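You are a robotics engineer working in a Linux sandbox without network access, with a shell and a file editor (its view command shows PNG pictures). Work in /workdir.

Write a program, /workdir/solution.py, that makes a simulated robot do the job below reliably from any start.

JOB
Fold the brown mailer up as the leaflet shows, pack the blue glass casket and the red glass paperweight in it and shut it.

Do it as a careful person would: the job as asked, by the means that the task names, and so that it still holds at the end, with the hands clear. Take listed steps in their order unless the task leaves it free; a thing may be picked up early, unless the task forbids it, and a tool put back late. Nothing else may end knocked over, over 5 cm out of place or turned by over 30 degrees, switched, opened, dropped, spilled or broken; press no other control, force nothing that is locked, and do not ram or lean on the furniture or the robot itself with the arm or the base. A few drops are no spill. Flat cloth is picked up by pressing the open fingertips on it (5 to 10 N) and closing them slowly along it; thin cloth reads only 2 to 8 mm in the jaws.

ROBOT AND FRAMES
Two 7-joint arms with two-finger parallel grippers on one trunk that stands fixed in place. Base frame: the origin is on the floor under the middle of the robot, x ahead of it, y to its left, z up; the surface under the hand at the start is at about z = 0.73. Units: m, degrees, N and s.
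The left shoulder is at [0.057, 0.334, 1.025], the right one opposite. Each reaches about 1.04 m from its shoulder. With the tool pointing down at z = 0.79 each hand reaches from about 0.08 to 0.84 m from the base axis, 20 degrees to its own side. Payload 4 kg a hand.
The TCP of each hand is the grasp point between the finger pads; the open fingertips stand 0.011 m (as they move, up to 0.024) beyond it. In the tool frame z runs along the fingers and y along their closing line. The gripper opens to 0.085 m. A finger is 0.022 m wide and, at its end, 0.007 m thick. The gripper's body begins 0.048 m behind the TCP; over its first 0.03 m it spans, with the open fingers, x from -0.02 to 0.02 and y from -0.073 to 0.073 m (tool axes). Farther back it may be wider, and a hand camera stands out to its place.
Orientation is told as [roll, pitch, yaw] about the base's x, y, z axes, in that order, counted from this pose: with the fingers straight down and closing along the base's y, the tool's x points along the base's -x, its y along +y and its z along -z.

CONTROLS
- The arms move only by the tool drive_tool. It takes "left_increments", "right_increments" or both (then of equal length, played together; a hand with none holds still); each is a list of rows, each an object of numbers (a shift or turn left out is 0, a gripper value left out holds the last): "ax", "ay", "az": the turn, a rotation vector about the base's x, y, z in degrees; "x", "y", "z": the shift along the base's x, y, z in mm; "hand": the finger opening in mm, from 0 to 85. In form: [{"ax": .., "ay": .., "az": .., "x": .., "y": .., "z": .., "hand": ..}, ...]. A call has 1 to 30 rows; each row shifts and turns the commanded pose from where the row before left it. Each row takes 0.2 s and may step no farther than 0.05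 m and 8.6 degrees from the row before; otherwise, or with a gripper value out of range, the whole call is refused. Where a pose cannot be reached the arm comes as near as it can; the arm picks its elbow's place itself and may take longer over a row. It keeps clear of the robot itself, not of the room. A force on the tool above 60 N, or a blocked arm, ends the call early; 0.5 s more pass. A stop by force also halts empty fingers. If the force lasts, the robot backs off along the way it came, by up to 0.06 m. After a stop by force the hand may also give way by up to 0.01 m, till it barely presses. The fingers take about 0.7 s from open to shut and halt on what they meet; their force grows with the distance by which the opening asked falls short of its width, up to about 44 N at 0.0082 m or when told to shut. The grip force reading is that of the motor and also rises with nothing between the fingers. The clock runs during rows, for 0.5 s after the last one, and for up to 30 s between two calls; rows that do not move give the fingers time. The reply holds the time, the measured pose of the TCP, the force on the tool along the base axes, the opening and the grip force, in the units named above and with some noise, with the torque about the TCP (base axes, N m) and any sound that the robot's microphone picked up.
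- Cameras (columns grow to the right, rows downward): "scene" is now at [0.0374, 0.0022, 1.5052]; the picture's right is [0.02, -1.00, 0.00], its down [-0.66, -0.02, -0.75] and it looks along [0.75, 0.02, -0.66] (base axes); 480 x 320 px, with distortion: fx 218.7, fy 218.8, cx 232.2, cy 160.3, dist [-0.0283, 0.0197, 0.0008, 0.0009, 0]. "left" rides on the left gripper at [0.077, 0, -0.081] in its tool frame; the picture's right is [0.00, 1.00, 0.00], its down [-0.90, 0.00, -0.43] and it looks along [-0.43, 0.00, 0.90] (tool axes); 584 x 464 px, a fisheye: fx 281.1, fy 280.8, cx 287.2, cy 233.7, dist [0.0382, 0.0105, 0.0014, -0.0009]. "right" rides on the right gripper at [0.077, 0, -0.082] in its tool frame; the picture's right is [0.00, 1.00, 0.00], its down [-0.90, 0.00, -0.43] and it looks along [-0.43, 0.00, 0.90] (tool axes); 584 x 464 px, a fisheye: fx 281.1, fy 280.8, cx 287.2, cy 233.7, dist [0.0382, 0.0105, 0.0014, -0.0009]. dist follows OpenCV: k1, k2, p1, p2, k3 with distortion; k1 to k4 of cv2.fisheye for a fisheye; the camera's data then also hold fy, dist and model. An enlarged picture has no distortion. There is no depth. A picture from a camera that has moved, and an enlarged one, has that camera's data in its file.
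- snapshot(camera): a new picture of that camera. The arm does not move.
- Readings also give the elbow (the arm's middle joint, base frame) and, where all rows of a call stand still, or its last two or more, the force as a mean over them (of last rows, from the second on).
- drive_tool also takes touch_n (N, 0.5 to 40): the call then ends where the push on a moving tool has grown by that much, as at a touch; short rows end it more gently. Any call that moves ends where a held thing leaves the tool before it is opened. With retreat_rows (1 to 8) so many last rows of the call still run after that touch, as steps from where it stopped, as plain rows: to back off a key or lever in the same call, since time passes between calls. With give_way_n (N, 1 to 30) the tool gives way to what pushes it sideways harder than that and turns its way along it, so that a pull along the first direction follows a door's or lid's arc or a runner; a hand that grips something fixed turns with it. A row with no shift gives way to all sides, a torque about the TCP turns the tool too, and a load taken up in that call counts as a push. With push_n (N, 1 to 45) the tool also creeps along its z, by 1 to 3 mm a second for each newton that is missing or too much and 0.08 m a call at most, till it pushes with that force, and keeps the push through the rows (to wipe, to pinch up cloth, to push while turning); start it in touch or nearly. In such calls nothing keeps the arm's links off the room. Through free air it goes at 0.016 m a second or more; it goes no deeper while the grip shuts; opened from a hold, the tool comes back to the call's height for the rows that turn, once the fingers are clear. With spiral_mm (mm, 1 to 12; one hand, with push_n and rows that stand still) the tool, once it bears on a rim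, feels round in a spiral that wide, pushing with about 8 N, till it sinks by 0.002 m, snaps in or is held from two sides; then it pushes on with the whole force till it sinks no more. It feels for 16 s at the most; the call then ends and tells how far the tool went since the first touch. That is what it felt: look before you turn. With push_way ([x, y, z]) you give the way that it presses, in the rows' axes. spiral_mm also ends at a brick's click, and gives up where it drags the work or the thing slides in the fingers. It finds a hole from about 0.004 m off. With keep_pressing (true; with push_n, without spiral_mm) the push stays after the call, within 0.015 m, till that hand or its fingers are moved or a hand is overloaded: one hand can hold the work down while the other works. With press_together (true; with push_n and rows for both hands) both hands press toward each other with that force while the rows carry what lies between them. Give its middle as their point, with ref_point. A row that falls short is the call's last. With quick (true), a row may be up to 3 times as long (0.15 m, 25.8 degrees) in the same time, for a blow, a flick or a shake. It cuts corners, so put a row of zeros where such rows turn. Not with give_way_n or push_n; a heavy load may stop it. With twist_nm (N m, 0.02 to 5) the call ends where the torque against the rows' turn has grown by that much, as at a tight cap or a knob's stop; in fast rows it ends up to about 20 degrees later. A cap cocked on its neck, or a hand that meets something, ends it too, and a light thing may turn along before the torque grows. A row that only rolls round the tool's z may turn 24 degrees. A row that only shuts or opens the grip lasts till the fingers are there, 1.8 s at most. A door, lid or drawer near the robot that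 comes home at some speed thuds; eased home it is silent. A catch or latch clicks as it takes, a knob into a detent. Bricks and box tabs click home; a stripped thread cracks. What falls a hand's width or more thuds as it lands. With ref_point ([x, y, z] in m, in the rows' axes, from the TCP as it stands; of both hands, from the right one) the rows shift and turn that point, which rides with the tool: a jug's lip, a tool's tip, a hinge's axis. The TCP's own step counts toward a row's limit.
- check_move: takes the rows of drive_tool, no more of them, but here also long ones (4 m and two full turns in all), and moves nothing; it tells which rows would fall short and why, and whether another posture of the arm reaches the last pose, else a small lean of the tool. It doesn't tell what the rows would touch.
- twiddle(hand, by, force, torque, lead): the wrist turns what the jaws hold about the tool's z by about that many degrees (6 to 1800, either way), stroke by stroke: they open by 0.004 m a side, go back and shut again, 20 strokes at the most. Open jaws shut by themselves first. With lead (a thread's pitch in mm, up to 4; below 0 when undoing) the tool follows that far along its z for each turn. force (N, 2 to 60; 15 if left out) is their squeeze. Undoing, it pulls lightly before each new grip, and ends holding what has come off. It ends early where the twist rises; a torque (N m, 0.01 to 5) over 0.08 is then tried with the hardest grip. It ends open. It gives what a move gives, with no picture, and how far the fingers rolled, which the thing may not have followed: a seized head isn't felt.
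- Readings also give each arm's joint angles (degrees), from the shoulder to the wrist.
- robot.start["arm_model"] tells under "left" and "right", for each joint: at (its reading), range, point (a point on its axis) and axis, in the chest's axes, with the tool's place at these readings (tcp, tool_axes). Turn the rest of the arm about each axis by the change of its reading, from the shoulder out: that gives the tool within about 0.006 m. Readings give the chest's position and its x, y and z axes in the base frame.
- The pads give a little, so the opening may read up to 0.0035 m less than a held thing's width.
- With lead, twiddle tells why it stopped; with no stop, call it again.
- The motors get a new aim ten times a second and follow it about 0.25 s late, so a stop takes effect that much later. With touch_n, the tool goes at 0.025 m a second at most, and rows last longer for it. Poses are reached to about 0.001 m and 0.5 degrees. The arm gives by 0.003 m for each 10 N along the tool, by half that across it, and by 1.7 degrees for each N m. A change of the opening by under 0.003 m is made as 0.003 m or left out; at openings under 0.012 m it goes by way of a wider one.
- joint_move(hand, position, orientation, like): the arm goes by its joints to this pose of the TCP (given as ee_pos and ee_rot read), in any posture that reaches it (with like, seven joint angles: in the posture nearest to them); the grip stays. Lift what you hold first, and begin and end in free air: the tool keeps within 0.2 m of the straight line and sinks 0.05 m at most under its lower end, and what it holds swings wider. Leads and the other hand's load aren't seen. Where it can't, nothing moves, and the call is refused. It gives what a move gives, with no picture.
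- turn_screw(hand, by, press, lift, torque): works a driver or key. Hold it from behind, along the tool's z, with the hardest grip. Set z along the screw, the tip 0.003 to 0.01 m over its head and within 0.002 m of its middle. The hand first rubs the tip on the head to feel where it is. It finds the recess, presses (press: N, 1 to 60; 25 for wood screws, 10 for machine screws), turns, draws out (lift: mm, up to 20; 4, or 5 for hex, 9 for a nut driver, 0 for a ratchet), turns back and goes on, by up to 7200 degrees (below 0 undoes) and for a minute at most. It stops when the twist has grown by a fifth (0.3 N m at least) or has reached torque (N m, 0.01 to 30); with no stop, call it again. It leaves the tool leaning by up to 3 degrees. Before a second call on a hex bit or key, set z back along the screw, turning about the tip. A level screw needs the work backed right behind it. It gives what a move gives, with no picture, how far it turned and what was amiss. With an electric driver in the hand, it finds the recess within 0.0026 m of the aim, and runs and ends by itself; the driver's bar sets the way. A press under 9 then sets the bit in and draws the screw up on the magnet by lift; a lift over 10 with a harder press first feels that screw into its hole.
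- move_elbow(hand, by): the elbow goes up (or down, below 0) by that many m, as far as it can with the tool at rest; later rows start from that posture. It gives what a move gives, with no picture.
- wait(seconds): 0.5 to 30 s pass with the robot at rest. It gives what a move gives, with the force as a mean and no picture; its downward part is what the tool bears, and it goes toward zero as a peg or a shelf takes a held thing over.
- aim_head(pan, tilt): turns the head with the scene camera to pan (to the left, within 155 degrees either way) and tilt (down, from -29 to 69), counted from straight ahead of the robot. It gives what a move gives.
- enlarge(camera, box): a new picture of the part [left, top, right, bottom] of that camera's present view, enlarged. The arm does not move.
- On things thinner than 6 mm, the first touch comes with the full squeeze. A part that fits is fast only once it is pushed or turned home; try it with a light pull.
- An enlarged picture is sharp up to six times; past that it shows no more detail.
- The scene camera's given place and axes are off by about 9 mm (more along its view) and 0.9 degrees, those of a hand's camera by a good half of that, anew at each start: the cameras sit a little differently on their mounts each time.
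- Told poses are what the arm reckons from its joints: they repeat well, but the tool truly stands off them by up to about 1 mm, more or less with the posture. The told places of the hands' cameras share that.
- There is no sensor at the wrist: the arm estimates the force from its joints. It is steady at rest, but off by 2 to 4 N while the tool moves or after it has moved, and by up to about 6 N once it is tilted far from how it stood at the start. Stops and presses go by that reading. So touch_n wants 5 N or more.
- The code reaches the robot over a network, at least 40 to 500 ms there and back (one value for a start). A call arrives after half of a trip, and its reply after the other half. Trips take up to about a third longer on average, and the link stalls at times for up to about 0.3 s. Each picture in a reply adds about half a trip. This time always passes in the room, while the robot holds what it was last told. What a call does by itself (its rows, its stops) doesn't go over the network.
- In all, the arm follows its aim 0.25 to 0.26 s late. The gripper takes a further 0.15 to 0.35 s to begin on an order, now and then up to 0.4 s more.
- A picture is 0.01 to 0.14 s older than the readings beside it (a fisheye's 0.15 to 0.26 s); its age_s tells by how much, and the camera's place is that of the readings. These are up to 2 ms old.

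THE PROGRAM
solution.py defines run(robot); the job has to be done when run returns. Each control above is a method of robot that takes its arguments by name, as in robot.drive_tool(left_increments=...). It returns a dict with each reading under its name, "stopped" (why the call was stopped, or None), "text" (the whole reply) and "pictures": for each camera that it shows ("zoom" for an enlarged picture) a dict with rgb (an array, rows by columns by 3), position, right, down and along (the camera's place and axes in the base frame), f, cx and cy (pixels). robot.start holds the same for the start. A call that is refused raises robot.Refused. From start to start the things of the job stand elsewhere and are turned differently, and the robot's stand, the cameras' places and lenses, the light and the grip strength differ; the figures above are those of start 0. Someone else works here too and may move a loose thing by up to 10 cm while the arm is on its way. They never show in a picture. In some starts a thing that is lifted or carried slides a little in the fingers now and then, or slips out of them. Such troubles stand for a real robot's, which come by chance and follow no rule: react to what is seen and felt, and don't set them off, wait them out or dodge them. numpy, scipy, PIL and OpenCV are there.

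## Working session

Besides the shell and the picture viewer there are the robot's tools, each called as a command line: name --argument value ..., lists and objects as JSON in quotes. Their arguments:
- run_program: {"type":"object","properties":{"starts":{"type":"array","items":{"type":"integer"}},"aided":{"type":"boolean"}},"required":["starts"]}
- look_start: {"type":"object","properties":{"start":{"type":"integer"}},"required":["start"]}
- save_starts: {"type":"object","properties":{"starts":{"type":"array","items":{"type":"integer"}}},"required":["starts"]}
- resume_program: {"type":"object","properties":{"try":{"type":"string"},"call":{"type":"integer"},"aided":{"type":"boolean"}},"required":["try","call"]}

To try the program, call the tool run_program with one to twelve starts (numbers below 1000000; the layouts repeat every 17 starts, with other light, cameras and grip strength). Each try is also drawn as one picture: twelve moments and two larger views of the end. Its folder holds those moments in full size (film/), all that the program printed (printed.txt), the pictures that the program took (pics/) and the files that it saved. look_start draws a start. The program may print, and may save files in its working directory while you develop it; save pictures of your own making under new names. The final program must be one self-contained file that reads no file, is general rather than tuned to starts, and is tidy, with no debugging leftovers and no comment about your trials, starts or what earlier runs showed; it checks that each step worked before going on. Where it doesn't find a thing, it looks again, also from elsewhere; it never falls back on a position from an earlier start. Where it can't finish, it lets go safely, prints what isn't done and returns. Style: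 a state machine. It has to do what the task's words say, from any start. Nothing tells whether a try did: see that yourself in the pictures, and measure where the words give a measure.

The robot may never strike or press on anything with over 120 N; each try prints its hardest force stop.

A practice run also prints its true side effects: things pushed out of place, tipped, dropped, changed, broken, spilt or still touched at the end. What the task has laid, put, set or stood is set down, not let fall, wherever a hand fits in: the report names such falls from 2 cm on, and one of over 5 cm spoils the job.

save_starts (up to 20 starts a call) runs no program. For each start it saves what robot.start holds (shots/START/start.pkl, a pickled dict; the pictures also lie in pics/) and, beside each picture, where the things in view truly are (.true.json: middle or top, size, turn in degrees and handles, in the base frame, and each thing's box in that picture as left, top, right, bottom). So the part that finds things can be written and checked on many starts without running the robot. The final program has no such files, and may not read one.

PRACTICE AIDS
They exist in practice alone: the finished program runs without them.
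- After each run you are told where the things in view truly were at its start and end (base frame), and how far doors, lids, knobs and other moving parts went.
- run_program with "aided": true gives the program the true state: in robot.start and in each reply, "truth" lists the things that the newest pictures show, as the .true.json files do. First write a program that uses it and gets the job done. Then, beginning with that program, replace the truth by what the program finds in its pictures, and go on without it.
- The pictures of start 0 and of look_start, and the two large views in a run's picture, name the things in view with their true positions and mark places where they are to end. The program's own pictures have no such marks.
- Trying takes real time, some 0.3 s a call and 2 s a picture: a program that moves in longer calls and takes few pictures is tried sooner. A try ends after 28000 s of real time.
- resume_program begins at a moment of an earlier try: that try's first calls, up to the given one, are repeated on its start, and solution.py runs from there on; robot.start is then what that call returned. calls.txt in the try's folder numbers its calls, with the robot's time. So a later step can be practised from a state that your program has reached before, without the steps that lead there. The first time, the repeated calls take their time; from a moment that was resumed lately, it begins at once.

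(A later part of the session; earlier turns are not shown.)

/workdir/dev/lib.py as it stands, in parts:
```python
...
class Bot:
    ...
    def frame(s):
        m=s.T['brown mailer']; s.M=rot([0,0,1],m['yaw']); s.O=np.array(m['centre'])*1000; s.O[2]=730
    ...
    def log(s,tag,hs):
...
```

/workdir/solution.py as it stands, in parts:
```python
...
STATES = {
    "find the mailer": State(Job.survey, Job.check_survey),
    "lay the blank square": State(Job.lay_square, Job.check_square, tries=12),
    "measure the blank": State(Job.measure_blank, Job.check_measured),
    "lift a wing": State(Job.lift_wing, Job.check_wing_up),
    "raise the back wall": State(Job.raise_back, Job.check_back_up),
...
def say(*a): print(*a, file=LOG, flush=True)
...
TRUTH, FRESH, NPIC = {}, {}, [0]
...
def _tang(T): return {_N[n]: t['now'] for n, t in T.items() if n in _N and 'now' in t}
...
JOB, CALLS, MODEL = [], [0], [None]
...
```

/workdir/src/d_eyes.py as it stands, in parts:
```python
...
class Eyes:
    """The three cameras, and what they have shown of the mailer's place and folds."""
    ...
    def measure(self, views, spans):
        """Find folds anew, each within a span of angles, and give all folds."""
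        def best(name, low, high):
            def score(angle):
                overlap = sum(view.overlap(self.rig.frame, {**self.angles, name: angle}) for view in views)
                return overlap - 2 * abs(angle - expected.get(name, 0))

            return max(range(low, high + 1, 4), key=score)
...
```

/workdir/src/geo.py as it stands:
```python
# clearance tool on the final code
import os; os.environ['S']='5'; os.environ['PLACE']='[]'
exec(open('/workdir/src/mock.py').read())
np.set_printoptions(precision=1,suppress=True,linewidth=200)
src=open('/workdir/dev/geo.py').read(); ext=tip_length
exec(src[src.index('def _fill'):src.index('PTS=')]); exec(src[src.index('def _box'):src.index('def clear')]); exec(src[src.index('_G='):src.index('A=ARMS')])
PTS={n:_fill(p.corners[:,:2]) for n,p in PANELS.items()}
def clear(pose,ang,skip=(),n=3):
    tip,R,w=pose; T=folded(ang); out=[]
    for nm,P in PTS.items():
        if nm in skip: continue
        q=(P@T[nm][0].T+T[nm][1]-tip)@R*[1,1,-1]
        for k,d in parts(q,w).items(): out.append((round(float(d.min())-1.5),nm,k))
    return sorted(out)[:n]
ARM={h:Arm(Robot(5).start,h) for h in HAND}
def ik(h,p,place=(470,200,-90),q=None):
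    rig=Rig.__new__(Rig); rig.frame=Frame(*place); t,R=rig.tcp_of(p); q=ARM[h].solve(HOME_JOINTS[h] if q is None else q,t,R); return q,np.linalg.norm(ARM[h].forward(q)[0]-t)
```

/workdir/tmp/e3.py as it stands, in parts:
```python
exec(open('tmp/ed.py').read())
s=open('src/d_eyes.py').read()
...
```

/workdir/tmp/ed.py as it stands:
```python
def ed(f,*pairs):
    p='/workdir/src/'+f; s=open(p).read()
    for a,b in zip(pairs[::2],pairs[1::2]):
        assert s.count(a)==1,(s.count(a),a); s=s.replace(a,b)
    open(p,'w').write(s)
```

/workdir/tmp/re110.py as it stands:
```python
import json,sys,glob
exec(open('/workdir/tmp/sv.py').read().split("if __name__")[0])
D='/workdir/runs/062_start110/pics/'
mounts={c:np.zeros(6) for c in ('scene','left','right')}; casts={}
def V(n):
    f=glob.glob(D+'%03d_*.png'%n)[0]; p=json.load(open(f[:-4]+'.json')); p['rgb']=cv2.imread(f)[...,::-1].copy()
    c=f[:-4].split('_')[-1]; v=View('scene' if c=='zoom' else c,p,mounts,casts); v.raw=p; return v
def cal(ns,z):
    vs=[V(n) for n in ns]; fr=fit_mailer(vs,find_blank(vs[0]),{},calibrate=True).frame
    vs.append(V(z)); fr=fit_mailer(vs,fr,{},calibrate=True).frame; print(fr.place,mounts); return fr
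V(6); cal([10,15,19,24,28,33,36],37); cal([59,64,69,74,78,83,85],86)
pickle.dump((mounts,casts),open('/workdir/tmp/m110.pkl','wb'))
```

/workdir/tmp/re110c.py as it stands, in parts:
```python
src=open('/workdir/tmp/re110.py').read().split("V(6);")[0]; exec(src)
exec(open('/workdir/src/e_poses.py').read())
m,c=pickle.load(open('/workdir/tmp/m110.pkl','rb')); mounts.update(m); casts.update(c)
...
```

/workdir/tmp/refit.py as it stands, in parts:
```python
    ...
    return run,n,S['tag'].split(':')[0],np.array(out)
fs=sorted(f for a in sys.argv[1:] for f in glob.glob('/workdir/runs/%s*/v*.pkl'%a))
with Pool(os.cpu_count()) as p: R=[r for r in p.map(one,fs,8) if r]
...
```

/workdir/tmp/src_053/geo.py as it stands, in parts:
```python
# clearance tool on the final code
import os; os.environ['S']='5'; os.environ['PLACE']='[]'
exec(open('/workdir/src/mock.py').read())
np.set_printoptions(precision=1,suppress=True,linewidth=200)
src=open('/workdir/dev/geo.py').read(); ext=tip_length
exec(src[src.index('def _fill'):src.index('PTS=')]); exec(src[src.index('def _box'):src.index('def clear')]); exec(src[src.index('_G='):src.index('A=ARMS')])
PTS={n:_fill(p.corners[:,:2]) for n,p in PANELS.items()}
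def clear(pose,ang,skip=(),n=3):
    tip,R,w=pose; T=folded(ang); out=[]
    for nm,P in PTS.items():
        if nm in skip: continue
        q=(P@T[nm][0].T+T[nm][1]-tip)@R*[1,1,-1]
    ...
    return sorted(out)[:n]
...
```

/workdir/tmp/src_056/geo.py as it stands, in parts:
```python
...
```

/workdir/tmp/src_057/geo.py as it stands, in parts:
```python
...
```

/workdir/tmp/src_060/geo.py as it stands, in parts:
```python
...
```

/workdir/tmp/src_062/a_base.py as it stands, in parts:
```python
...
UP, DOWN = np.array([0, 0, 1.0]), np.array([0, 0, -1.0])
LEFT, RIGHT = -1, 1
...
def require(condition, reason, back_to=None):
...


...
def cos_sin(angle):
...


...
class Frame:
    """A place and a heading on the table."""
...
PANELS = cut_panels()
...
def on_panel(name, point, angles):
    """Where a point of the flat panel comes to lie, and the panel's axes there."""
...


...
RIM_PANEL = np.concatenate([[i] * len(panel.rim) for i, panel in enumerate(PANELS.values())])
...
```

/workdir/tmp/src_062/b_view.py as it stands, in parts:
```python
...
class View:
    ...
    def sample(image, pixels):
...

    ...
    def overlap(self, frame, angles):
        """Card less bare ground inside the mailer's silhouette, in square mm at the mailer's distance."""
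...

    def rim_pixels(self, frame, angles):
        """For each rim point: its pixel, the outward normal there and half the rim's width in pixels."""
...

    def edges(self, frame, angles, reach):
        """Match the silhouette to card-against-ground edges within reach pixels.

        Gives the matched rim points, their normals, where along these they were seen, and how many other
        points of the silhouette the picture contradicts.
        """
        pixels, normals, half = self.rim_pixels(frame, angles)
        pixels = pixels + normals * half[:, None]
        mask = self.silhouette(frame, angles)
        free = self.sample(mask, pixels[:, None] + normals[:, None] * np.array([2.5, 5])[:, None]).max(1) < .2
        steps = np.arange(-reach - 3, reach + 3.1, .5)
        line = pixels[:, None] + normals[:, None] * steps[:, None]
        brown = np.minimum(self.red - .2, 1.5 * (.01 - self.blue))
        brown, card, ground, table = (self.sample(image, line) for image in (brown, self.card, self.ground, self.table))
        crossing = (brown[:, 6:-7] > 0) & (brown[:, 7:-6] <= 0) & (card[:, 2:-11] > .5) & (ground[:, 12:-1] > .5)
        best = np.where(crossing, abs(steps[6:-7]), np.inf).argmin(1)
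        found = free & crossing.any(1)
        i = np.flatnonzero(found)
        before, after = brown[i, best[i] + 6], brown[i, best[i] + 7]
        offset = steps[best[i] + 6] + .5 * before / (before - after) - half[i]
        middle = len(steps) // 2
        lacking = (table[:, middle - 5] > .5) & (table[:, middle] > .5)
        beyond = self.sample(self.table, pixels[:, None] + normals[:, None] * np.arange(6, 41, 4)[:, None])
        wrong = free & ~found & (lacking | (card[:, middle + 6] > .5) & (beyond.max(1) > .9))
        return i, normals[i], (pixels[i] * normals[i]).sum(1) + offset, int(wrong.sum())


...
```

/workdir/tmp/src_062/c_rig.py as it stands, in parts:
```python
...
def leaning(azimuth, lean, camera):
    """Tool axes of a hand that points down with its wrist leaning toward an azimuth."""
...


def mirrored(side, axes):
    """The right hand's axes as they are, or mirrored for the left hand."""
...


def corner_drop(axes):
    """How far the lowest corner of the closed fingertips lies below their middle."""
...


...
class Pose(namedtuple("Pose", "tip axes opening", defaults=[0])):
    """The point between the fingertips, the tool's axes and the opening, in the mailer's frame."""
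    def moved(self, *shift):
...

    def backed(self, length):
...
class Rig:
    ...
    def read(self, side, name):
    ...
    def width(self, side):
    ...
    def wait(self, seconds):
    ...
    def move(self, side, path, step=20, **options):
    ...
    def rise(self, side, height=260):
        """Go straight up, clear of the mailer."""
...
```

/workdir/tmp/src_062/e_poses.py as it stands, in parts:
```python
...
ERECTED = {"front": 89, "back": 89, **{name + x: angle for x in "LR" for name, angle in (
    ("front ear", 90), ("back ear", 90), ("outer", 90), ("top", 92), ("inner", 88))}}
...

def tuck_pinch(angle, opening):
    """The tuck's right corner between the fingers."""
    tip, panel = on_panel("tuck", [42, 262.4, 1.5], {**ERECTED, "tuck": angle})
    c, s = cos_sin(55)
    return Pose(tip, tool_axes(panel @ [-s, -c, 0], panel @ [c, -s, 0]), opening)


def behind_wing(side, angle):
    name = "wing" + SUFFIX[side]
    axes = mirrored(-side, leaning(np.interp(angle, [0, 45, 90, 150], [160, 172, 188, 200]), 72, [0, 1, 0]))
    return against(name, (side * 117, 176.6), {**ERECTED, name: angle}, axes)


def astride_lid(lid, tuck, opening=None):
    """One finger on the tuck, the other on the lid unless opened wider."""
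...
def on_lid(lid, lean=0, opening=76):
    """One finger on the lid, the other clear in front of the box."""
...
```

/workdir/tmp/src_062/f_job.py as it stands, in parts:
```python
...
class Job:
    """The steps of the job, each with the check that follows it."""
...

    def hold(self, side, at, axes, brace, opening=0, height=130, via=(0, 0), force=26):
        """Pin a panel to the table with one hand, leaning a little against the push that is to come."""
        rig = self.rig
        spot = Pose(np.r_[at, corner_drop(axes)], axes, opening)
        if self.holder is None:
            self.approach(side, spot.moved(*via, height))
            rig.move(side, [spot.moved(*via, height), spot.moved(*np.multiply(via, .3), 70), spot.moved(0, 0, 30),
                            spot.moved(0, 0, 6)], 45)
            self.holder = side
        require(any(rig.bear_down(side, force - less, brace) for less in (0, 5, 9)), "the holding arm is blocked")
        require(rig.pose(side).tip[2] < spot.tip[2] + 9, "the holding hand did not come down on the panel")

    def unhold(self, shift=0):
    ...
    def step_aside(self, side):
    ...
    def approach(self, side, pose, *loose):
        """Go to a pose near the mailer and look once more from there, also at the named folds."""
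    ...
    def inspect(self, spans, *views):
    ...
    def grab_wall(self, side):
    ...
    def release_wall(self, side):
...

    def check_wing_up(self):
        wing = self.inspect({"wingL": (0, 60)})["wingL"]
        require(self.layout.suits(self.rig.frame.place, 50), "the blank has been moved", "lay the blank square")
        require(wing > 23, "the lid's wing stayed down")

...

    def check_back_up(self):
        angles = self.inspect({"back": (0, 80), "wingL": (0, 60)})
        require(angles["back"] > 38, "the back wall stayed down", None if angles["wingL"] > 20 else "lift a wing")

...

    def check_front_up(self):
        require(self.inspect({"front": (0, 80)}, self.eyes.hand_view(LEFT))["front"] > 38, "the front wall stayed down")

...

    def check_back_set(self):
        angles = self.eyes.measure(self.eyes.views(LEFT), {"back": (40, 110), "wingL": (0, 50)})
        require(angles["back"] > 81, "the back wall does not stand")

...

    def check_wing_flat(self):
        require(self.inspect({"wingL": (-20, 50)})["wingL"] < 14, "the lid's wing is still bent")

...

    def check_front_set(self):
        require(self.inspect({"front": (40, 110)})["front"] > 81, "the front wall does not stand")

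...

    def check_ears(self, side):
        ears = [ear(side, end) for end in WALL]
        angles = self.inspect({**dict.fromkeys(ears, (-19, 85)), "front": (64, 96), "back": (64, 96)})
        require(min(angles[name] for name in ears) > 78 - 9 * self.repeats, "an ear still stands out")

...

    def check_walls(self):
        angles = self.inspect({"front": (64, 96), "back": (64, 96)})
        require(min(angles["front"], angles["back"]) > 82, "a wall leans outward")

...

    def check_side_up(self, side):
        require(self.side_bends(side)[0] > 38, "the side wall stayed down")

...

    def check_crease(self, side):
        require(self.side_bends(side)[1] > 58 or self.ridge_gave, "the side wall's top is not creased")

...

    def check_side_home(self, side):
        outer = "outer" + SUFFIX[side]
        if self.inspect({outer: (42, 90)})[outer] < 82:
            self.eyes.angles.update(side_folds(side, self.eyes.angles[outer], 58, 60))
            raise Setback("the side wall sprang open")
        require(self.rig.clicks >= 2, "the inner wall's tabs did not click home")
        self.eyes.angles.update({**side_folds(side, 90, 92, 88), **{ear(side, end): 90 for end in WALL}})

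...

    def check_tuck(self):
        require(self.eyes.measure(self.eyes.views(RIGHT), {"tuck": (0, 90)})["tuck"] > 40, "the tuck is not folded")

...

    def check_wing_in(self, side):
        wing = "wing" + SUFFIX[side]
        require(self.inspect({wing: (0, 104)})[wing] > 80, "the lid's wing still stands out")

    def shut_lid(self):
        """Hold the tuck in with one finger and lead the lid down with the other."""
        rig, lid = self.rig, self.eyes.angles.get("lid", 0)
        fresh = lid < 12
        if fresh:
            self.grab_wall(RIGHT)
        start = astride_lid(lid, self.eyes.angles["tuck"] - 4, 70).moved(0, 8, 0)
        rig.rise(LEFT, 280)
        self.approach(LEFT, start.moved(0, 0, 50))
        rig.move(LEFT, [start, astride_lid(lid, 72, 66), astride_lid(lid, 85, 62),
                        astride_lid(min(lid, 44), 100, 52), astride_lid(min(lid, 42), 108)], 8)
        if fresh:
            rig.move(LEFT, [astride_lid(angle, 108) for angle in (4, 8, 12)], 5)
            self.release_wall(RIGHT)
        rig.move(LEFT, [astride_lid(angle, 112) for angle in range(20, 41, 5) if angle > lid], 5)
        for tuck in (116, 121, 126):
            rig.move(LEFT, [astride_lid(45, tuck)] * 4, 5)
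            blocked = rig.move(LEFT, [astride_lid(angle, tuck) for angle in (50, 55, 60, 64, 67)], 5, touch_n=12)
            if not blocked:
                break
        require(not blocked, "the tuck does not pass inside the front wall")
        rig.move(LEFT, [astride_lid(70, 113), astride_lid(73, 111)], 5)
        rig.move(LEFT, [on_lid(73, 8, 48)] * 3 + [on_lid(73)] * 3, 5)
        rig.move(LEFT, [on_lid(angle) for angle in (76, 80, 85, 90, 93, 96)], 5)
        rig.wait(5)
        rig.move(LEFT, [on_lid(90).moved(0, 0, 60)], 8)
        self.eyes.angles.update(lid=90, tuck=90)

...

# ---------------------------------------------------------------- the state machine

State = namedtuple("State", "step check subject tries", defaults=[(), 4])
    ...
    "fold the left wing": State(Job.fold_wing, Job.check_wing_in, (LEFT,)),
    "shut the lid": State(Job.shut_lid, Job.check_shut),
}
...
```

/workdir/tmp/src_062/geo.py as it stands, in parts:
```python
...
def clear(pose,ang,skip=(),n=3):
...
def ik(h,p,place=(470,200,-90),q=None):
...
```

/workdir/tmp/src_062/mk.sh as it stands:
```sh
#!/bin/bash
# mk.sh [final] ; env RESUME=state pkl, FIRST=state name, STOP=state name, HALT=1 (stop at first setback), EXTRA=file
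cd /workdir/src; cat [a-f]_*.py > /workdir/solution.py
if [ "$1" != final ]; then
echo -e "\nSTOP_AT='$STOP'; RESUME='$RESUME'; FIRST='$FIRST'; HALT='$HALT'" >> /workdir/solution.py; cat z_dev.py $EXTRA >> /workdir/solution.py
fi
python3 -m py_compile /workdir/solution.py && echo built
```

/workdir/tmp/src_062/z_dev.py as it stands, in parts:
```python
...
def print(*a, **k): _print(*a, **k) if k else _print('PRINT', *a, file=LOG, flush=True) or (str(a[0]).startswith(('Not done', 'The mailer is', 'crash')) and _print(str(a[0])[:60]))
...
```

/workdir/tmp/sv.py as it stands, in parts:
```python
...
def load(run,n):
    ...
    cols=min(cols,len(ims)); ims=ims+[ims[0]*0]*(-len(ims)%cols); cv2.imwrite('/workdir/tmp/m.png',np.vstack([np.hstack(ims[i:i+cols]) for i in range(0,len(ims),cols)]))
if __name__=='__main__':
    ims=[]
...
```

```bash
cd /workdir && cat > tmp/e1.py <<'E'
exec(open('tmp/ed.py').read())
ed('e_poses.py','''def tuck_pinch(angle, opening):
    """The tuck's right corner between the fingers."""
    tip, panel = on_panel("tuck", [42, 262.4, 1.5], {**ERECTED, "tuck": angle})
    c, s = cos_sin(55)
''','''def tuck_pinch(angle, opening, lid=0, out=28, slant=55):
    """The tuck's right corner between the fingers, this far out from its crease."""
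    tip, panel = on_panel("tuck", [42, 234.4 + out, 1.5], {**ERECTED, "lid": lid, "tuck": angle})
    c, s = cos_sin(slant)
''')
s=open('src/f_job.py').read()
a=s.index('    def shut_lid(self):'); b=s.index('# ---------------------------------------------------------------- the state machine')
s=s[:a]+'''    def lid_ajar(self):
        """Whether the lid hangs half shut with its tuck outside the box."""
        return 12 < self.eyes.angles.get("lid", 0) < 66

    def stand_lid(self):
        """Bend a lid that hangs ajar back to upright, using its tuck as a handle."""
        rig, angles = self.rig, self.eyes.angles

        def pinch(lid, opening=0):
            return tuck_pinch(self.eyes.angles["tuck"], opening, lid, 38, 80)

        if not self.lid_ajar():
            return
        self.hold(LEFT, (-87, -30), mirrored(LEFT, leaning(0, 28, [1, 0, 0])), (0, 0), via=(-30, 0), force=16, level=70)
        self.approach(RIGHT, pinch(angles["lid"], 38).backed(110), "lid", "tuck")
        lid, overbent = self.eyes.angles["lid"], -.6 * self.eyes.angles["lid"]
        rig.move(RIGHT, [pinch(lid, 38).backed(40), pinch(lid, 38)] + [pinch(lid)] * 5, 25)
        require(rig.width(RIGHT) > 1, "the tuck is not between the fingers")
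        rig.move(RIGHT, [pinch(angle) for angle in np.linspace(lid, overbent, 20)], 10)
        rig.wait(4)
        rig.move(RIGHT, [pinch(angle) for angle in np.linspace(overbent, 0, 8)] + [pinch(0, 34)] * 4
                 + [pinch(0, 34).backed(90)])
        self.eyes.angles["lid"] = 0
        self.step_aside(RIGHT)
        self.unhold()

    def check_lid_up(self):
        self.inspect({"lid": (-16, 94), "tuck": (20, 100)})
        require(not self.lid_ajar(), "the lid hangs ajar")

    def lead_tuck_in(self):
        """Hold the tuck bent in with one finger and lead the lid down with the other."""
        rig, lid = self.rig, self.eyes.angles["lid"]
        self.grab_wall(RIGHT)
        start = astride_lid(lid, self.eyes.angles["tuck"] - 4, 70).moved(0, 8, 0)
        rig.rise(LEFT, 280)
        self.approach(LEFT, start.moved(0, 0, 50))
        rig.move(LEFT, [start, astride_lid(lid, 72, 66), astride_lid(lid, 85, 62), astride_lid(lid, 100, 52),
                        astride_lid(lid, 108)], 8)
        rig.move(LEFT, [astride_lid(angle, 108) for angle in (4, 8, 12) if angle > lid], 5)
        self.release_wall(RIGHT)
        rig.move(LEFT, [astride_lid(angle, 112, 44) for angle in range(20, 41, 5)], 5)
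        tuck = NIP + 4 * self.repeats
        opening = astride_lid(57, tuck).opening
        rig.move(LEFT, [astride_lid(45, tuck, opening)] * 4, 5)
        blocked = rig.move(LEFT, [astride_lid(angle, tuck, opening) for angle in (50, 55, 60, 64, 67)], 5, touch_n=12)
        require(not blocked, "the tuck does not pass inside the front wall")
        rig.move(LEFT, [astride_lid(70, 113), astride_lid(73, 111)] + [on_lid(73, 8, 48)] * 3, 5)

    def shut_lid(self):
        rig, lid = self.rig, self.eyes.angles["lid"]
        if lid <= 12:
            self.lead_tuck_in()
        else:
            rig.rise(LEFT)
            self.approach(LEFT, on_lid(lid).moved(0, 0, 70))
        rig.move(LEFT, [on_lid(73)] * 3 + [on_lid(angle) for angle in (76, 80, 85, 90, 93, 96)], 5)
        rig.wait(5 + 8 * self.repeats)
        rig.move(LEFT, [on_lid(90).moved(0, 0, 60)], 8)
        self.eyes.angles.update(lid=90, tuck=90)

    def check_shut(self):
        require(self.inspect({"lid": (2, 94)})["lid"] >= 85, "the lid did not stay shut", "stand the lid up")


'''+s[b:]
s=s.replace('''    "shut the lid": State''','''    "stand the lid up": State(Job.stand_lid, Job.check_lid_up, tries=6),
    "shut the lid": State''')
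s=s.replace('via=(0, 0), force=26):','via=(0, 0), force=26, level=0):').replace('np.r_[at, corner_drop(axes)], axes, opening','np.r_[at, level + corner_drop(axes)], axes, opening')
open('src/f_job.py','w').write(s)
E
cat tmp/ed.py; python3 tmp/e1.py; cat > tmp/g.py <<'E'
exec(open('/workdir/src/geo.py').read())
A={**ERECTED,'wingL':88,'wingR':88}
for place in ((475,130,-83),(490,168,-82),(530,200,-87)):
  for slant in (70,80,90):
    q=None; out=[]
    for lid in (59,40,20,0,-20,-36):
        p=tuck_pinch(52,38 if lid==59 else 3,lid,38,slant); q,e=ik(RIGHT,p,place,q); out.append((q.round().astype(int).tolist()[1:],round(e)))
    print(place,slant,out[0],out[2],out[-1])
for tuck in (45,52,70):
  for lid in (59,40): print(tuck,lid,clear(tuck_pinch(tuck,38,lid,38,80),{**A,'lid':lid,'tuck':tuck},('tuck',)), tuck_pinch(tuck,38,lid,38,80).tip,tuck_pinch(tuck,38,lid,38,80).backed(300).tip)
ax=mirrored(LEFT, leaning(0, 28, [1, 0, 0])); p=Pose(np.array([-87,-30,70+corner_drop(ax)]),ax,0)
for lid in (59,30,0): print(clear(p,{**A,'lid':lid,'tuck':52},('topL','outerL','innerL','front earL')), ik(LEFT,p,(475,130,-83)))
E
python3 tmp/g.py
```

```text
def ed(f,*pairs):
    p='/workdir/src/'+f; s=open(p).read()
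    for a,b in zip(pairs[::2],pairs[1::2]):
        assert s.count(a)==1,(s.count(a),a); s=s.replace(a,b)
    open(p,'w').write(s)
(475, 130, -83) 70 ([88, -29, 122, -105, 72, 142], 0) ([65, -40, 123, -115, 51, 88], 0) ([60, -31, 82, -63, 50, -35], 0)
(475, 130, -83) 80 ([84, -34, 116, -92, 59, 126], 0) ([68, -38, 113, -93, 52, 69], 0) ([65, -26, 79, -71, 62, -27], 0)
(475, 130, -83) 90 ([81, -36, 108, -76, 54, 107], 0) ([69, -33, 102, -77, 61, 54], 0) ([72, -24, 73, -75, 73, -24], 0)
(490, 168, -82) 70 ([87, -32, 117, -108, 71, 138], 0) ([67, -42, 117, -117, 47, 86], 0) ([62, -30, 75, -62, 50, -40], 0)
(490, 168, -82) 80 ([85, -37, 110, -93, 56, 123], 0) ([69, -41, 107, -92, 48, 65], 0) ([68, -26, 71, -70, 61, -32], 0)
(490, 168, -82) 90 ([82, -39, 102, -76, 52, 103], 0) ([71, -35, 96, -77, 59, 50], 0) ([75, -25, 65, -74, 72, -29], 0)
(530, 200, -87) 70 ([86, -31, 112, -118, 75, 137], 0) ([67, -43, 113, -127, 47, 90], 0) ([64, -33, 71, -61, 44, -44], 0)
(530, 200, -87) 80 ([85, -38, 107, -103, 57, 126], 0) ([72, -45, 104, -101, 43, 71], 0) ([70, -30, 67, -70, 55, -34], 0)
(530, 200, -87) 90 ([84, -43, 99, -83, 47, 106], 0) ([74, -41, 92, -81, 52, 51], 0) ([77, -29, 61, -75, 65, -30], 0)
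45 59 [(4, 'outerR', 'link'), (5, 'topR', 'link'), (6, 'front', 'link')] [ 42.  -72.5 119.2] [ 337.4 -123.2  107.5]
45 40 [(12, 'wingR', 'link'), (19, 'wingR', 'fing'), (31, 'lid', 'link')] [ 42.  -49.2 158.9] [ 337.4 -101.   164.3]
52 59 [(-1, 'outerR', 'link'), (1, 'topR', 'link'), (2, 'front', 'link')] [ 42.  -71.1 114.8] [ 337.4 -120.1   97. ]
52 40 [(7, 'wingR', 'link'), (13, 'wingR', 'fing'), (31, 'lid', 'link')] [ 42.  -49.4 154.3] [ 337.4 -101.5  153.3]
70 59 [(-12, 'outerR', 'link'), (-11, 'topR', 'link'), (-9, 'front', 'link')] [ 42.  -65.4 104.4] [ 337.4 -106.4   72.3]
70 40 [(-2, 'wingR', 'fing'), (0, 'wingR', 'link'), (14, 'outerR', 'link')] [ 42.  -47.3 142.5] [337.4 -96.6 125.6]
[(-2, 'wingL', 'fing'), (9, 'wingL', 'link'), (10, 'lid', 'link')] (array([-13. ,  32.1,  -9. , 122.4, -45.5,  33.6, -51.6]), np.float64(0.12490229209441986))
[(1, 'wingL', 'fing'), (8, 'wingL', 'link'), (15, 'wingL', 'body')] (array([-13. ,  32.1,  -9. , 122.4, -45.5,  33.6, -51.6]), np.float64(0.12490229209441986))
[(12, 'wingL', 'link'), (14, 'wingL', 'body'), (18, 'wingL', 'fing')] (array([-13. ,  32.1,  -9. , 122.4, -45.5,  33.6, -51.6]), np.float64(0.12490229209441986))
```

```bash
cd /workdir && cp tmp/src_062/e_poses.py src/e_poses.py && cat > tmp/e2.py <<'E'
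exec(open('tmp/ed.py').read())
ed('e_poses.py','''def behind_wing(side, angle):''','''def under_tuck(lid, tuck):
    """The right hand's closed fingers, from the side, against the tuck's inner face."""
    tip, _ = on_panel("tuck", [48, 272, 15], {**ERECTED, "lid": lid, "tuck": tuck})
    return Pose(tip, leaning(-8, 84, UP))


def behind_wing(side, angle):''')
s=open('src/f_job.py').read()
a=s.index('    def stand_lid(self):'); b=s.index('    def check_lid_up')
s=s[:a]+'''    def stand_lid(self):
        """Bend a lid that hangs ajar back to upright."""
        if not self.lid_ajar():
            return
        rig, lid, tuck = self.rig, self.eyes.angles["lid"], self.eyes.angles["tuck"]
        self.hold(LEFT, (-82, -25), mirrored(LEFT, leaning(0, 80, UP)), (0, 0), height=90, via=(-40, 0), force=16,
                  level=70)
        start = under_tuck(lid, tuck + 10)
        self.approach(RIGHT, start.moved(120, 0, 30))
        rig.move(RIGHT, [start.moved(60, 0, 0), start], 20)
        swing = [under_tuck(angle, min(tuck, 50)) for angle in np.linspace(lid, -.7 * lid, 20)]
        rig.move(RIGHT, swing, 10)
        rig.wait(4)
        clear = under_tuck(15, 50)
        rig.move(RIGHT, swing[:10:-1] + [clear, clear.moved(120, 0, 0)], 15)
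        self.eyes.angles["lid"] = 0
        self.step_aside(RIGHT)
        self.unhold()

'''+s[b:]
open('src/f_job.py','w').write(s)
E
python3 tmp/e2.py; cat > tmp/g.py <<'E'
exec(open('/workdir/src/geo.py').read())
A={**ERECTED,'wingL':88,'wingR':88}
ax=mirrored(LEFT, leaning(0, 80, UP)); h=Pose(np.array([-82,-25,70+corner_drop(ax)]),ax,0)
for place in ((475,130,-83),(490,168,-82),(530,200,-87)):
    q=None; out=[]
    for lid in (59,40,20,0,-20,-42):
        p=under_tuck(lid,50); q,e=ik(RIGHT,p,place,q); out.append((q.round().astype(int).tolist()[1:],round(e)))
    print(place,out[0],out[2],out[-1],ik(LEFT,h,place))
for tuck in (45,52,70):
  for lid in (59,30,-40):
    p=under_tuck(lid,tuck+10*(lid==59)); print(tuck,lid,clear(p,{**A,'lid':lid,'tuck':tuck},()), p.tip)
for lid in (59,30,0): print(clear(h,{**A,'lid':lid,'tuck':52},('topL','outerL','innerL','front earL')))
E
python3 tmp/g.py
```

```text
(475, 130, -83) ([75, -29, 117, -95, 57, 191], 0) ([64, -31, 113, -92, 56, 174], 0) ([67, -27, 85, -80, 60, 148], 0) (array([-54.5,  75.5, -32.6, 110.1, -44.3,  54.5, 159.7]), np.float64(0.4378358723457046))
(490, 168, -82) ([107, -74, 111, -15, 4, 128], 0) ([95, -77, 106, -21, 9, 121], 0) ([89, -71, 78, -24, 31, 115], 0) (array([-57.5,  75.6, -32.9, 105. , -39.8,  58.7, 154.6]), np.float64(0.01619531970415802))
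(530, 200, -87) ([109, -78, 108, 8, -3, 104], 0) ([99, -81, 103, 2, 2, 98], 0) ([96, -83, 74, -1, 24, 97], 0) (array([-54.8,  78.7, -36.4,  87.9, -30.7,  69.6, 141.4]), np.float64(0.06335904374130795))
45 59 [(1, 'tuck', 'fing'), (10, 'tuck', 'link'), (14, 'wingR', 'fing')] [ 48.  -64.8 100.7]
45 30 [(-3, 'tuck', 'fing'), (12, 'tuck', 'link'), (17, 'wingR', 'link')] [ 48.  -35.4 163. ]
45 -40 [(0, 'tuck', 'fing'), (12, 'wingR', 'link'), (15, 'tuck', 'link')] [ 48.  113.6 189. ]
52 59 [(-1, 'tuck', 'fing'), (10, 'tuck', 'link'), (10, 'wingR', 'fing')] [ 48.  -61.2  97.3]
52 30 [(-3, 'tuck', 'fing'), (12, 'tuck', 'link'), (15, 'wingR', 'fing')] [ 48.  -34.8 158.2]
52 -40 [(-2, 'tuck', 'fing'), (8, 'wingR', 'link'), (14, 'tuck', 'link')] [ 48.  109.3 186.8]
70 59 [(-3, 'tuck', 'fing'), (-2, 'wingR', 'fing'), (5, 'front', 'link')] [ 48.  -50.6  90.8]
70 30 [(-4, 'tuck', 'fing'), (4, 'wingR', 'fing'), (10, 'wingR', 'link')] [ 48.  -30.6 146.4]
70 -40 [(-4, 'tuck', 'fing'), (3, 'wingR', 'fing'), (4, 'wingR', 'link')] [ 48.   99.7 178.8]
[(1, 'wingL', 'fing'), (20, 'lid', 'fing'), (22, 'front', 'fing')]
[(0, 'wingL', 'fing'), (22, 'front', 'fing'), (28, 'back earL', 'fing')]
[(22, 'front', 'fing'), (26, 'wingL', 'fing'), (28, 'back earL', 'fing')]
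```

```bash
cd /workdir && cat > tmp/g.py <<'E'
exec(open('/workdir/src/geo.py').read())
A={**ERECTED,'wingL':88,'wingR':88}
for cam in ([0,1,0],[0,1,1],[0,-1,0]):
  print(cam)
  ax=mirrored(LEFT, leaning(0, 80, cam)); h=Pose(np.array([-82,-25,70+corner_drop(ax)]),ax,0)
  ut=lambda l,t:under_tuck(l,t)._replace(axes=leaning(-8,80,cam))
  for place in ((475,130,-83),(490,168,-82),(530,200,-87)):
    q=None; out=[]
    for lid in (59,40,20,0,-20,-42):
        p=ut(lid,50); q,e=ik(RIGHT,p,place,q); out.append((q.round().astype(int).tolist()[1:],round(e)))
    print(place,out[0],out[-1],ik(LEFT,h,place)[0].round())
  for tuck in (52,70):
    for lid in (59,-40):
      p=ut(lid,tuck+6*(lid==59)); print(tuck,lid,clear(p,{**A,'lid':lid,'tuck':tuck},()))
  print(clear(h,{**A,'lid':59,'tuck':52},('topL',)))
E
python3 tmp/g.py
```

```text
[0, 1, 0]
(475, 130, -83) ([74, -36, 119, -96, 46, 103], 0) ([66, -32, 86, -74, 53, 55], 0) [-50.  73. -25. 110. -50.  60.  76.]
(490, 168, -82) ([75, -39, 113, -96, 43, 99], 0) ([68, -33, 79, -72, 52, 50], 0) [-52.  73. -24. 105. -47.  64.  72.]
(530, 200, -87) ([76, -41, 110, -107, 42, 103], 0) ([70, -36, 75, -75, 46, 50], 0) [-48.  75. -24.  88. -42.  76.  60.]
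52 59 [(-7, 'tuck', 'fing'), (9, 'tuck', 'link'), (14, 'outerR', 'link')]
52 -40 [(0, 'tuck', 'fing'), (11, 'wingR', 'link'), (13, 'wingR', 'fing')]
70 59 [(-7, 'tuck', 'fing'), (5, 'wingR', 'fing'), (7, 'outerR', 'link')]
70 -40 [(-3, 'tuck', 'fing'), (2, 'wingR', 'fing'), (5, 'wingR', 'link')]
[(-2, 'outerL', 'fing'), (0, 'innerL', 'fing'), (1, 'wingL', 'fing')]
[0, 1, 1]
(475, 130, -83) ([75, -37, 119, -96, 44, 147], 0) ([66, -34, 86, -73, 52, 99], 0) [-53.  74. -31. 110. -46.  56. 116.]
(490, 168, -82) ([77, -42, 113, -95, 39, 144], 0) ([69, -36, 79, -70, 50, 93], 0) [-56.  74. -30. 105. -43.  61. 112.]
(530, 200, -87) ([76, -40, 110, -107, 43, 147], 0) ([70, -35, 75, -75, 46, 94], 0) [-52.  76. -31.  88. -36.  72. 100.]
52 59 [(-7, 'tuck', 'fing'), (9, 'tuck', 'link'), (11, 'outerR', 'link')]
52 -40 [(-2, 'tuck', 'fing'), (14, 'tuck', 'link'), (14, 'wingR', 'link')]
70 59 [(-6, 'tuck', 'fing'), (0, 'wingR', 'fing'), (1, 'outerR', 'link')]
70 -40 [(-2, 'tuck', 'fing'), (5, 'wingR', 'fing'), (8, 'wingR', 'link')]
[(-1, 'outerL', 'fing'), (1, 'innerL', 'fing'), (1, 'wingL', 'fing')]
[0, -1, 0]
(475, 130, -83) ([65, -1, 120, 76, -80, 96], 0) ([60, 1, 87, 86, -76, 57], 0) [-24.  69.  10. 111. -70.  89. -87.]
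(490, 168, -82) ([64, 3, 114, 73, -82, 89], 0) ([62, 5, 80, 83, -77, 52], 0) [-27.  69.  11. 106. -68.  92. -91.]
(530, 200, -87) ([67, 22, 111, 57, -95, 77], 0) ([65, 24, 77, 66, -83, 46], 0) [ -28.   71.   10.   89.  -64.   97. -104.]
52 59 [(-7, 'tuck', 'fing'), (9, 'tuck', 'link'), (14, 'outerR', 'link')]
52 -40 [(0, 'tuck', 'fing'), (11, 'wingR', 'link'), (13, 'wingR', 'fing')]
70 59 [(-7, 'tuck', 'fing'), (5, 'wingR', 'fing'), (7, 'outerR', 'link')]
70 -40 [(-3, 'tuck', 'fing'), (2, 'wingR', 'fing'), (5, 'wingR', 'link')]
[(-2, 'outerL', 'fing'), (0, 'innerL', 'fing'), (1, 'wingL', 'fing')]
```

```bash
cd /workdir && cat > tmp/e3.py <<'E'
exec(open('tmp/ed.py').read())
ed('e_poses.py','leaning(-8, 84, UP)','leaning(-8, 84, [0, 1, 0])','[48, 272, 15]','[48, 272, 14]')
ed('f_job.py','leaning(0, 80, UP)','leaning(0, 80, [0, 1, 0])',
'start = under_tuck(lid, tuck + 10)','start = under_tuck(lid, tuck).moved(0, 0, -9)',
'tuck = NIP + 4 * self.repeats','tuck = 125 + 2 * self.repeats',
'''        self.inspect({"lid": (-16, 94), "tuck": (20, 100)})
''','''        if self.repeats:
            self.inspect({"lid": (-18, 94), "tuck": (22, 102)})
''',
'''        require(self.inspect({"lid": (2, 94)})["lid"] >= 85, "the lid did not stay shut", "stand the lid up")
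''','''        lid = self.inspect({"lid": (2, 94), "tuck": (22, 102)})["lid"]
        require(lid >= 85, "the lid did not stay shut", "stand the lid up")
''',
'''rig, lid = self.rig, self.eyes.angles["lid"]
        self.grab_wall(RIGHT)''','''rig, lid = self.rig, self.eyes.angles.get("lid", 0)
        self.grab_wall(RIGHT)''',
'''rig, lid = self.rig, self.eyes.angles["lid"]
        if lid <= 12''','''rig, lid = self.rig, self.eyes.angles.get("lid", 0)
        if lid <= 12''')
ed('b_view.py','''    def edges(self, frame, angles, reach):''','''    def contrast(self, frame, angles, name):
        """The mean step in brightness across a panel's rim, which also shows a panel in front of other card."""
        pixels, normals, _ = (x[RIM_PANEL == list(PANELS).index(name)] for x in self.rim_pixels(frame, angles))
        light = self.sample(self.light[..., 1], pixels[:, None] + normals[:, None] * np.arange(-3, 4)[:, None])
        return np.minimum(np.ptp(light, axis=1), .4).mean()

    def edges(self, frame, angles, reach):''')
ed('d_eyes.py','''                overlap = sum(view.overlap(self.rig.frame, {**self.angles, name: angle}) for view in views)
                return overlap - 2 * abs(angle - expected.get(name, 0))
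''','''                frame, angles = self.rig.frame, {**self.angles, name: angle}
                match = sum(view.overlap(frame, angles) + WEIGHT * view.contrast(frame, angles, name) for view in views)
                return match - 2 * abs(angle - expected.get(name, 0))
''')
E
python3 tmp/e3.py; cat > tmp/remeasure.py <<'E'
import sys,glob,os,collections
exec(open('/workdir/tmp/sv.py').read().split("if __name__")[0])
exec(open('/workdir/src/e_poses.py').read())
from multiprocessing import Pool
cv2.setNumThreads(1)
def spans(tag,free):
    t=tag.split(':')[0]; f=[x for x in free]
    if t=='check_wing_up': return {'wingL':(0,60)},{'wingL':34}
    if t=='check_back_up': return {"back": (0, 80), "wingL": (0, 60)},dict(back=45,wingL=30)
    if t=='check_front_up': return {"front": (0, 80)},dict(front=46)
    if t=='check_back_set': return {"back": (40, 110), "wingL": (0, 50)},dict(back=87,wingL=28)
    if t=='check_wing_flat': return {"wingL": (-20, 50)},dict(wingL=2)
    if t=='check_front_set': return {"front": (40, 110)},dict(front=87)
    if t=='check_ears': e=[x for x in f if 'ear' in x]; return {**dict.fromkeys(e,(-19,85)),"front": (64, 96), "back": (64, 96)},{**dict.fromkeys(e,85),'front':80,'back':80}
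    if t=='check_walls': return {"front": (64, 96), "back": (64, 96)},dict(front=87,back=87)
    if t in('check_side_up','check_crease'): x=f[0][-1]; return {'outer'+x:(0,92),'top'+x:(-20,120)},{'outer'+x:49,'top'+x:11} if t=='check_side_up' else {'outer'+x:52,'top'+x:53}
    if t=='check_side_home': return {f[0]:(42,90)},{f[0]:90}
    if t=='check_tuck': return {'tuck':(0,90)},dict(tuck=55)
    if t=='check_wing_in': return {f[0]:(0,104)},{f[0]:90}
    if t=='check_shut': return {"lid": (2, 94), "tuck": (22, 102)},dict(lid=90,tuck=90)
class R: pass
def one(f):
    global WEIGHT
    S0=pickle.load(open(f,'rb'))
    if not S0['tag'].startswith('check') or not spans(S0['tag'],S0.get('free',())): return
    run=f.split('/')[-2]; n=int(f[-7:-4]); S=load(run,n); sp,ex=spans(S['tag'],S['free']); out=[]
    for WEIGHT in WS:
        rig=R(); rig.frame=Frame(*S['place']); E=Eyes(rig); E.angles={**S['angles'],**ex}; E.overview=lambda:S['V'][-1]
        try: a=E.measure(S['V'],sp)
        except Setback: a={k:-99 for k in sp}
        out.append([a[k]-S['tang'].get(k,np.nan) for k in sp])
    return run,n,S['tag'].split(':')[0],list(sp),np.array(out)
WS=(0,1200)
fs=sorted(f for a in sys.argv[1:] for f in glob.glob('/workdir/runs/%s*/v*.pkl'%a))
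with Pool(2) as p: RES=[r for r in p.map(one,fs,8) if r]
G=collections.defaultdict(list)
for r in RES:
    for k,e in zip(r[3],r[4].T): G[r[2],k].append(e)
for k,e in G.items(): e=np.array(e); print(k,len(e),*['[%5.1f %5.1f %5.1f]'%tuple(np.nanpercentile(c,[0,50,100])) for c in e.T])
E
time python3 tmp/remeasure.py 060 063 2>&1 | grep -v Warn
```

```text
('check_wing_up', 'wingL') 17 [ -2.0   0.8   2.6] [ -2.0   0.8   2.6]
('check_back_up', 'back') 17 [ -0.6   0.3   1.4] [ -0.6   0.3   1.4]
('check_back_up', 'wingL') 17 [-18.7  -1.1   7.5] [-18.7  -1.1   7.5]
('check_front_up', 'front') 17 [ -1.7  -0.1   0.3] [ -1.7  -0.1   0.3]
('check_back_set', 'back') 17 [  0.3   0.7   1.4] [  0.3   0.7   1.4]
('check_back_set', 'wingL') 17 [ -0.5   1.2   2.2] [ -0.5   1.2   2.2]
('check_wing_flat', 'wingL') 17 [ -0.3   0.5   3.8] [ -0.3   0.5   3.8]
('check_front_set', 'front') 17 [ -2.6   0.1   4.2] [ -2.6   0.1   4.2]
('check_ears', 'front earL') 20 [-69.7  -0.3   2.6] [ -2.4  -0.3   2.6]
('check_ears', 'back earL') 20 [ -0.4   0.4   1.8] [ -0.4   0.4   1.8]
('check_ears', 'front') 36 [-14.3  -0.1   1.6] [-11.0  -0.1   1.6]
('check_ears', 'back') 36 [ -0.5   0.8   1.5] [ -0.5   0.7   1.5]
('check_ears', 'front earR') 16 [ -0.8   1.2   4.8] [ -0.8   1.2   4.8]
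('check_ears', 'back earR') 16 [ -0.1   2.3   5.0] [ -0.1   2.3   5.0]
('check_walls', 'front') 16 [ -1.6  -0.1   0.5] [ -1.6  -0.1   0.5]
('check_walls', 'back') 16 [  1.0   1.3   1.7] [  1.0   1.3   1.7]
('check_side_up', 'outerR') 16 [ -1.2   0.8   1.2] [ -1.2   0.8   1.2]
('check_side_up', 'topR') 16 [ -2.0   2.7   6.2] [ -2.0   2.7   6.2]
('check_crease', 'outerR') 16 [ -0.3   1.0   2.1] [ -0.3   1.0   2.1]
('check_crease', 'topR') 16 [-10.3   2.8   9.3] [-10.3   1.9   9.3]
('check_side_home', 'outerR') 17 [ -0.9   0.3   0.8] [ -0.9   0.3   0.8]
('check_side_up', 'outerL') 16 [-42.8   0.9  16.4] [-42.8   0.9  16.4]
('check_side_up', 'topL') 16 [-36.2   3.8   8.4] [-36.2   3.8   8.4]
('check_crease', 'outerL') 16 [-40.6 -37.2   3.1] [-40.6 -37.2   3.1]
('check_crease', 'topL') 16 [  2.7   7.2   9.7] [  2.7   7.2   9.7]
('check_side_home', 'outerL') 17 [ -0.8  -0.2   0.5] [ -0.8  -0.2   0.5]
('check_tuck', 'tuck') 16 [ -5.3   0.3   5.5] [ -5.3  -0.3   5.5]
('check_wing_in', 'wingR') 16 [ -0.9   0.3   0.9] [ -0.9   0.3   0.9]
('check_wing_in', 'wingL') 16 [  0.4   0.8   1.4] [  0.4   0.8   1.4]
('check_shut', 'lid') 16 [ -1.5  -1.4  -1.3] [ -1.5   2.5   2.9]
('check_shut', 'tuck') 16 [  1.7   1.7   1.8] [ -7.0  -6.2  -2.3]
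real	3m20.868s
user	6m36.755s
sys	0m0.817s
```

```bash
cd /workdir && sed -i 's/WEIGHT \* view/1200 * view/' src/d_eyes.py && cat > tmp/neg.py <<'E'
import re
src=open('/workdir/tmp/re110.py').read().split("V(6);")[0]; exec(src)
exec(open('/workdir/src/e_poses.py').read())
m,c=pickle.load(open('/workdir/tmp/m110.pkl','rb')); mounts.update(m); casts.update(c)
class R: pass
for ns,pl in (([716,718],(483.5,167.7,-82)),([747,749],(490,168,-82.5)),([777,779],(507,171,-82.5))):
    rig=R(); rig.frame=Frame(*pl); E=Eyes(rig); E.angles={**ERECTED,'tuck':90,'wingR':87,'wingL':87,'lid':90}; vs=[V(n) for n in ns]; E.overview=lambda:vs[-1]
    a=E.measure(vs,{"lid": (2, 94), "tuck": (22, 102)}); print(ns,rig.frame.place,a['lid'],a['tuck'])
for d in sorted(glob.glob('runs/06[03]*')):
    n=[int(m[1]) for l in open(d+'/log.txt') for m in [re.match(r'SEE (\d+) check_front_set',l)] if m][0]
    S=load(d[5:],n); out=[]
    for x in 'LR':
        e=['front ear'+x,'back ear'+x]
        rig=R(); rig.frame=Frame(*S['place']); E=Eyes(rig); E.angles={**S['angles'],**dict.fromkeys(e,85),'front':80,'back':80}; E.overview=lambda:S['V'][-1]
        a=E.measure(S['V'],{**dict.fromkeys(e,(-19,85)),"front": (64, 96), "back": (64, 96)}); out+=[round(a[k]) for k in e]
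    print(d[5:],out,end='; ')
E
python3 tmp/neg.py; cat > src/x_miss.py <<'E'
_al = astride_lid
def astride_lid(lid, tuck, opening=None):
    if JOB and JOB[0].repeats == 0 and lid >= 45 and MISS: return _al(lid, min(tuck, MISS))
    return _al(lid, tuck, opening)
_cs = Job.check_shut
def check_shut(self):
    self.rig.wait(20); _cs(self); self.rig.wait(30); self.rig.wait(30); say('END', {k: v for k, v in _tang(TRUTH).items() if k in ('lid', 'tuck', 'wingL', 'wingR', 'front')})
STATES['shut the lid'] = STATES['shut the lid']._replace(check=check_shut)
MISS = 0
E
RESUME=/workdir/runs/063_start110/state_617.pkl EXTRA=x_miss.py src/mk.sh; grep -n "RESUME=" solution.py
```

```text
[716, 718] [490.  168.6 -82.7] 59.39598112125309 51.79157412837322
[747, 749] [507.6 171.2 -82.5] 60.299661655290116 51.96322398153114
[777, 779] [526.  173.7 -82.7] 61.09058271177076 52.07107735915146
060_start34 [-11, -12, -11, -12]; 060_start35 [-10, -9, -11, -11]; 060_start36 [-11, -12, -11, -12]; 060_start37 [-11, -11, -12, -12]; 060_start38 [-16, -13, -16, -13]; 060_start39 [-13, -11, -12, -11]; 060_start40 [-15, -11, -14, -11]; 060_start41 [-11, -12, -12, -13]; 060_start46 [-11, -11, -11, -12]; 060_start47 [-3, -10, -13, -10]; 060_start49 [-14, -13, -14, -15]; 060_start50 [-10, -10, -10, -10]; 063_start110 [-13, -12, -12, -11]; 063_start59 [-7, -12, -13, -13]; 063_start61 [-12, -12, -12, -13]; 063_start63 [-12, -13, -13, -14]; 063_start65 [-13, -9, -14, -13]; built
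1839:STOP_AT=''; RESUME='/workdir/runs/063_start110/state_617.pkl'; FIRST=''; HALT=''
```

resume_program --try "063_start110" --call 617 --aided true

```text
start 110: the program ran to its end; ended at 1468 s after 39 calls; force stops 0; side effects: none; picture: runs/064_start110/film.png
truly, at the start (base frame, m): brown mailer middle [0.593, 0.281, 0.731], turned -57.0 degrees; blue glass casket middle [0.686, -0.049, 0.752], turned 11.0 degrees; brown mailer inside top [0.597, 0.283, 0.733], turned -57.0 degrees; red glass paperweight middle [0.695, -0.154, 0.75], turned -91.0 degrees; brown mailer left wall top middle [0.506, 0.414, 0.731], turned to 0.0 degrees (shut 90.0, open 0.0); brown mailer left outer wall middle [0.526, 0.383, 0.731], turned to -0.0 degrees (shut 90.0, open 0.0); brown mailer left inner wall middle [0.486, 0.445, 0.731], turned to 0.0 degrees (shut 90.0, open 0.0); brown mailer left front ear middle [0.459, 0.324, 0.731], turned to -0.0 degrees (shut 90.0, open 0.0); brown mailer left back ear middle [0.608, 0.422, 0.731], turned to 0.0 degrees (shut 90.0, open 0.0); brown mailer front wall middle [0.518, 0.231, 0.731], turned to 0.0 degrees (shut 90.0, open 0.0); brown mailer back wall middle [0.669, 0.33, 0.731], turned to -0.0 degrees (shut 90.0, open 0.0); brown mailer left lid wing middle [0.687, 0.464, 0.731], turned to 0.0 degrees (shut 90.0, open 0.0); brown mailer lid middle [0.744, 0.379, 0.731], turned to -0.0 degrees (shut 90.0, open 0.0); brown mailer right front ear middle [0.579, 0.14, 0.731], turned to -0.0 degrees (shut 90.0, open 0.0); brown mailer right outer wall middle [0.661, 0.178, 0.731], turned to -0.0 degrees (shut 90.0, open 0.0); brown mailer right back ear middle [0.728, 0.237, 0.731], turned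 to 0.0 degrees (shut 90.0, open 0.0)
truly, at the end (base frame, m): brown mailer middle [0.489, 0.165, 0.731], turned -80.0 degrees; brown mailer inside top [0.493, 0.165, 0.733], turned -80.0 degrees; brown mailer left wall top middle [0.475, 0.249, 0.799], turned to 91.4 degrees (shut 90.0, open 0.0); brown mailer left outer wall middle [0.475, 0.252, 0.766], turned to 89.6 degrees (shut 90.0, open 0.0); brown mailer left front ear middle [0.444, 0.243, 0.764], turned to 89.5 degrees (shut 90.0, open 0.0); brown mailer left lid wing middle [0.478, 0.241, 0.772], turned to 89.1 degrees (shut 90.0, open 0.0); brown mailer left inner wall middle [0.476, 0.245, 0.766], turned to 88.0 degrees (shut 90.0, open 0.0); blue glass wheel middle [0.651, -0.516, 0.748], turned 90.0 degrees; kaleidoscope barrel middle [0.649, -0.652, 0.795], turned -82.0 degrees; brown mailer lid middle [0.49, 0.165, 0.797], turned to 91.3 degrees (shut 90.0, open 0.0)
truly, parts that move: brown mailer left wall top turns from 90 (shut) to 0 (open) degrees: 0 at the start, -0.2 to 99.3 on the way, 91.4 at the end; brown mailer left outer wall turns from 90 (shut) to 0 (open) degrees: -0 at the start, -0 to 90.4 on the way, 89.6 at the end; brown mailer left inner wall turns from 90 (shut) to 0 (open) degrees: 0 at the start, 0 to 108.8 on the way, 88 at the end; brown mailer left front ear turns from 90 (shut) to 0 (open) degrees: -0 at the start, -29.1 to 148.1 on the way, 89.5 at the end; brown mailer left back ear turns from 90 (shut) to 0 (open) degrees: 0 at the start, -28.4 to 146.9 on the way, 89.5 at the end; brown mailer front wall turns from 90 (shut) to 0 (open) degrees: 0 at the start, -0.1 to 149 on the way, 89.3 at the end; brown mailer back wall turns from 90 (shut) to 0 (open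) degrees: -0 at the start, -0 to 148.6 on the way, 91.1 at the end; brown mailer left lid wing turns from 90 (shut) to 0 (open) degrees: 0 at the start, -9.5 to 150 on the way, 89.1 at the end
The mailer is folded, packed and shut.
```

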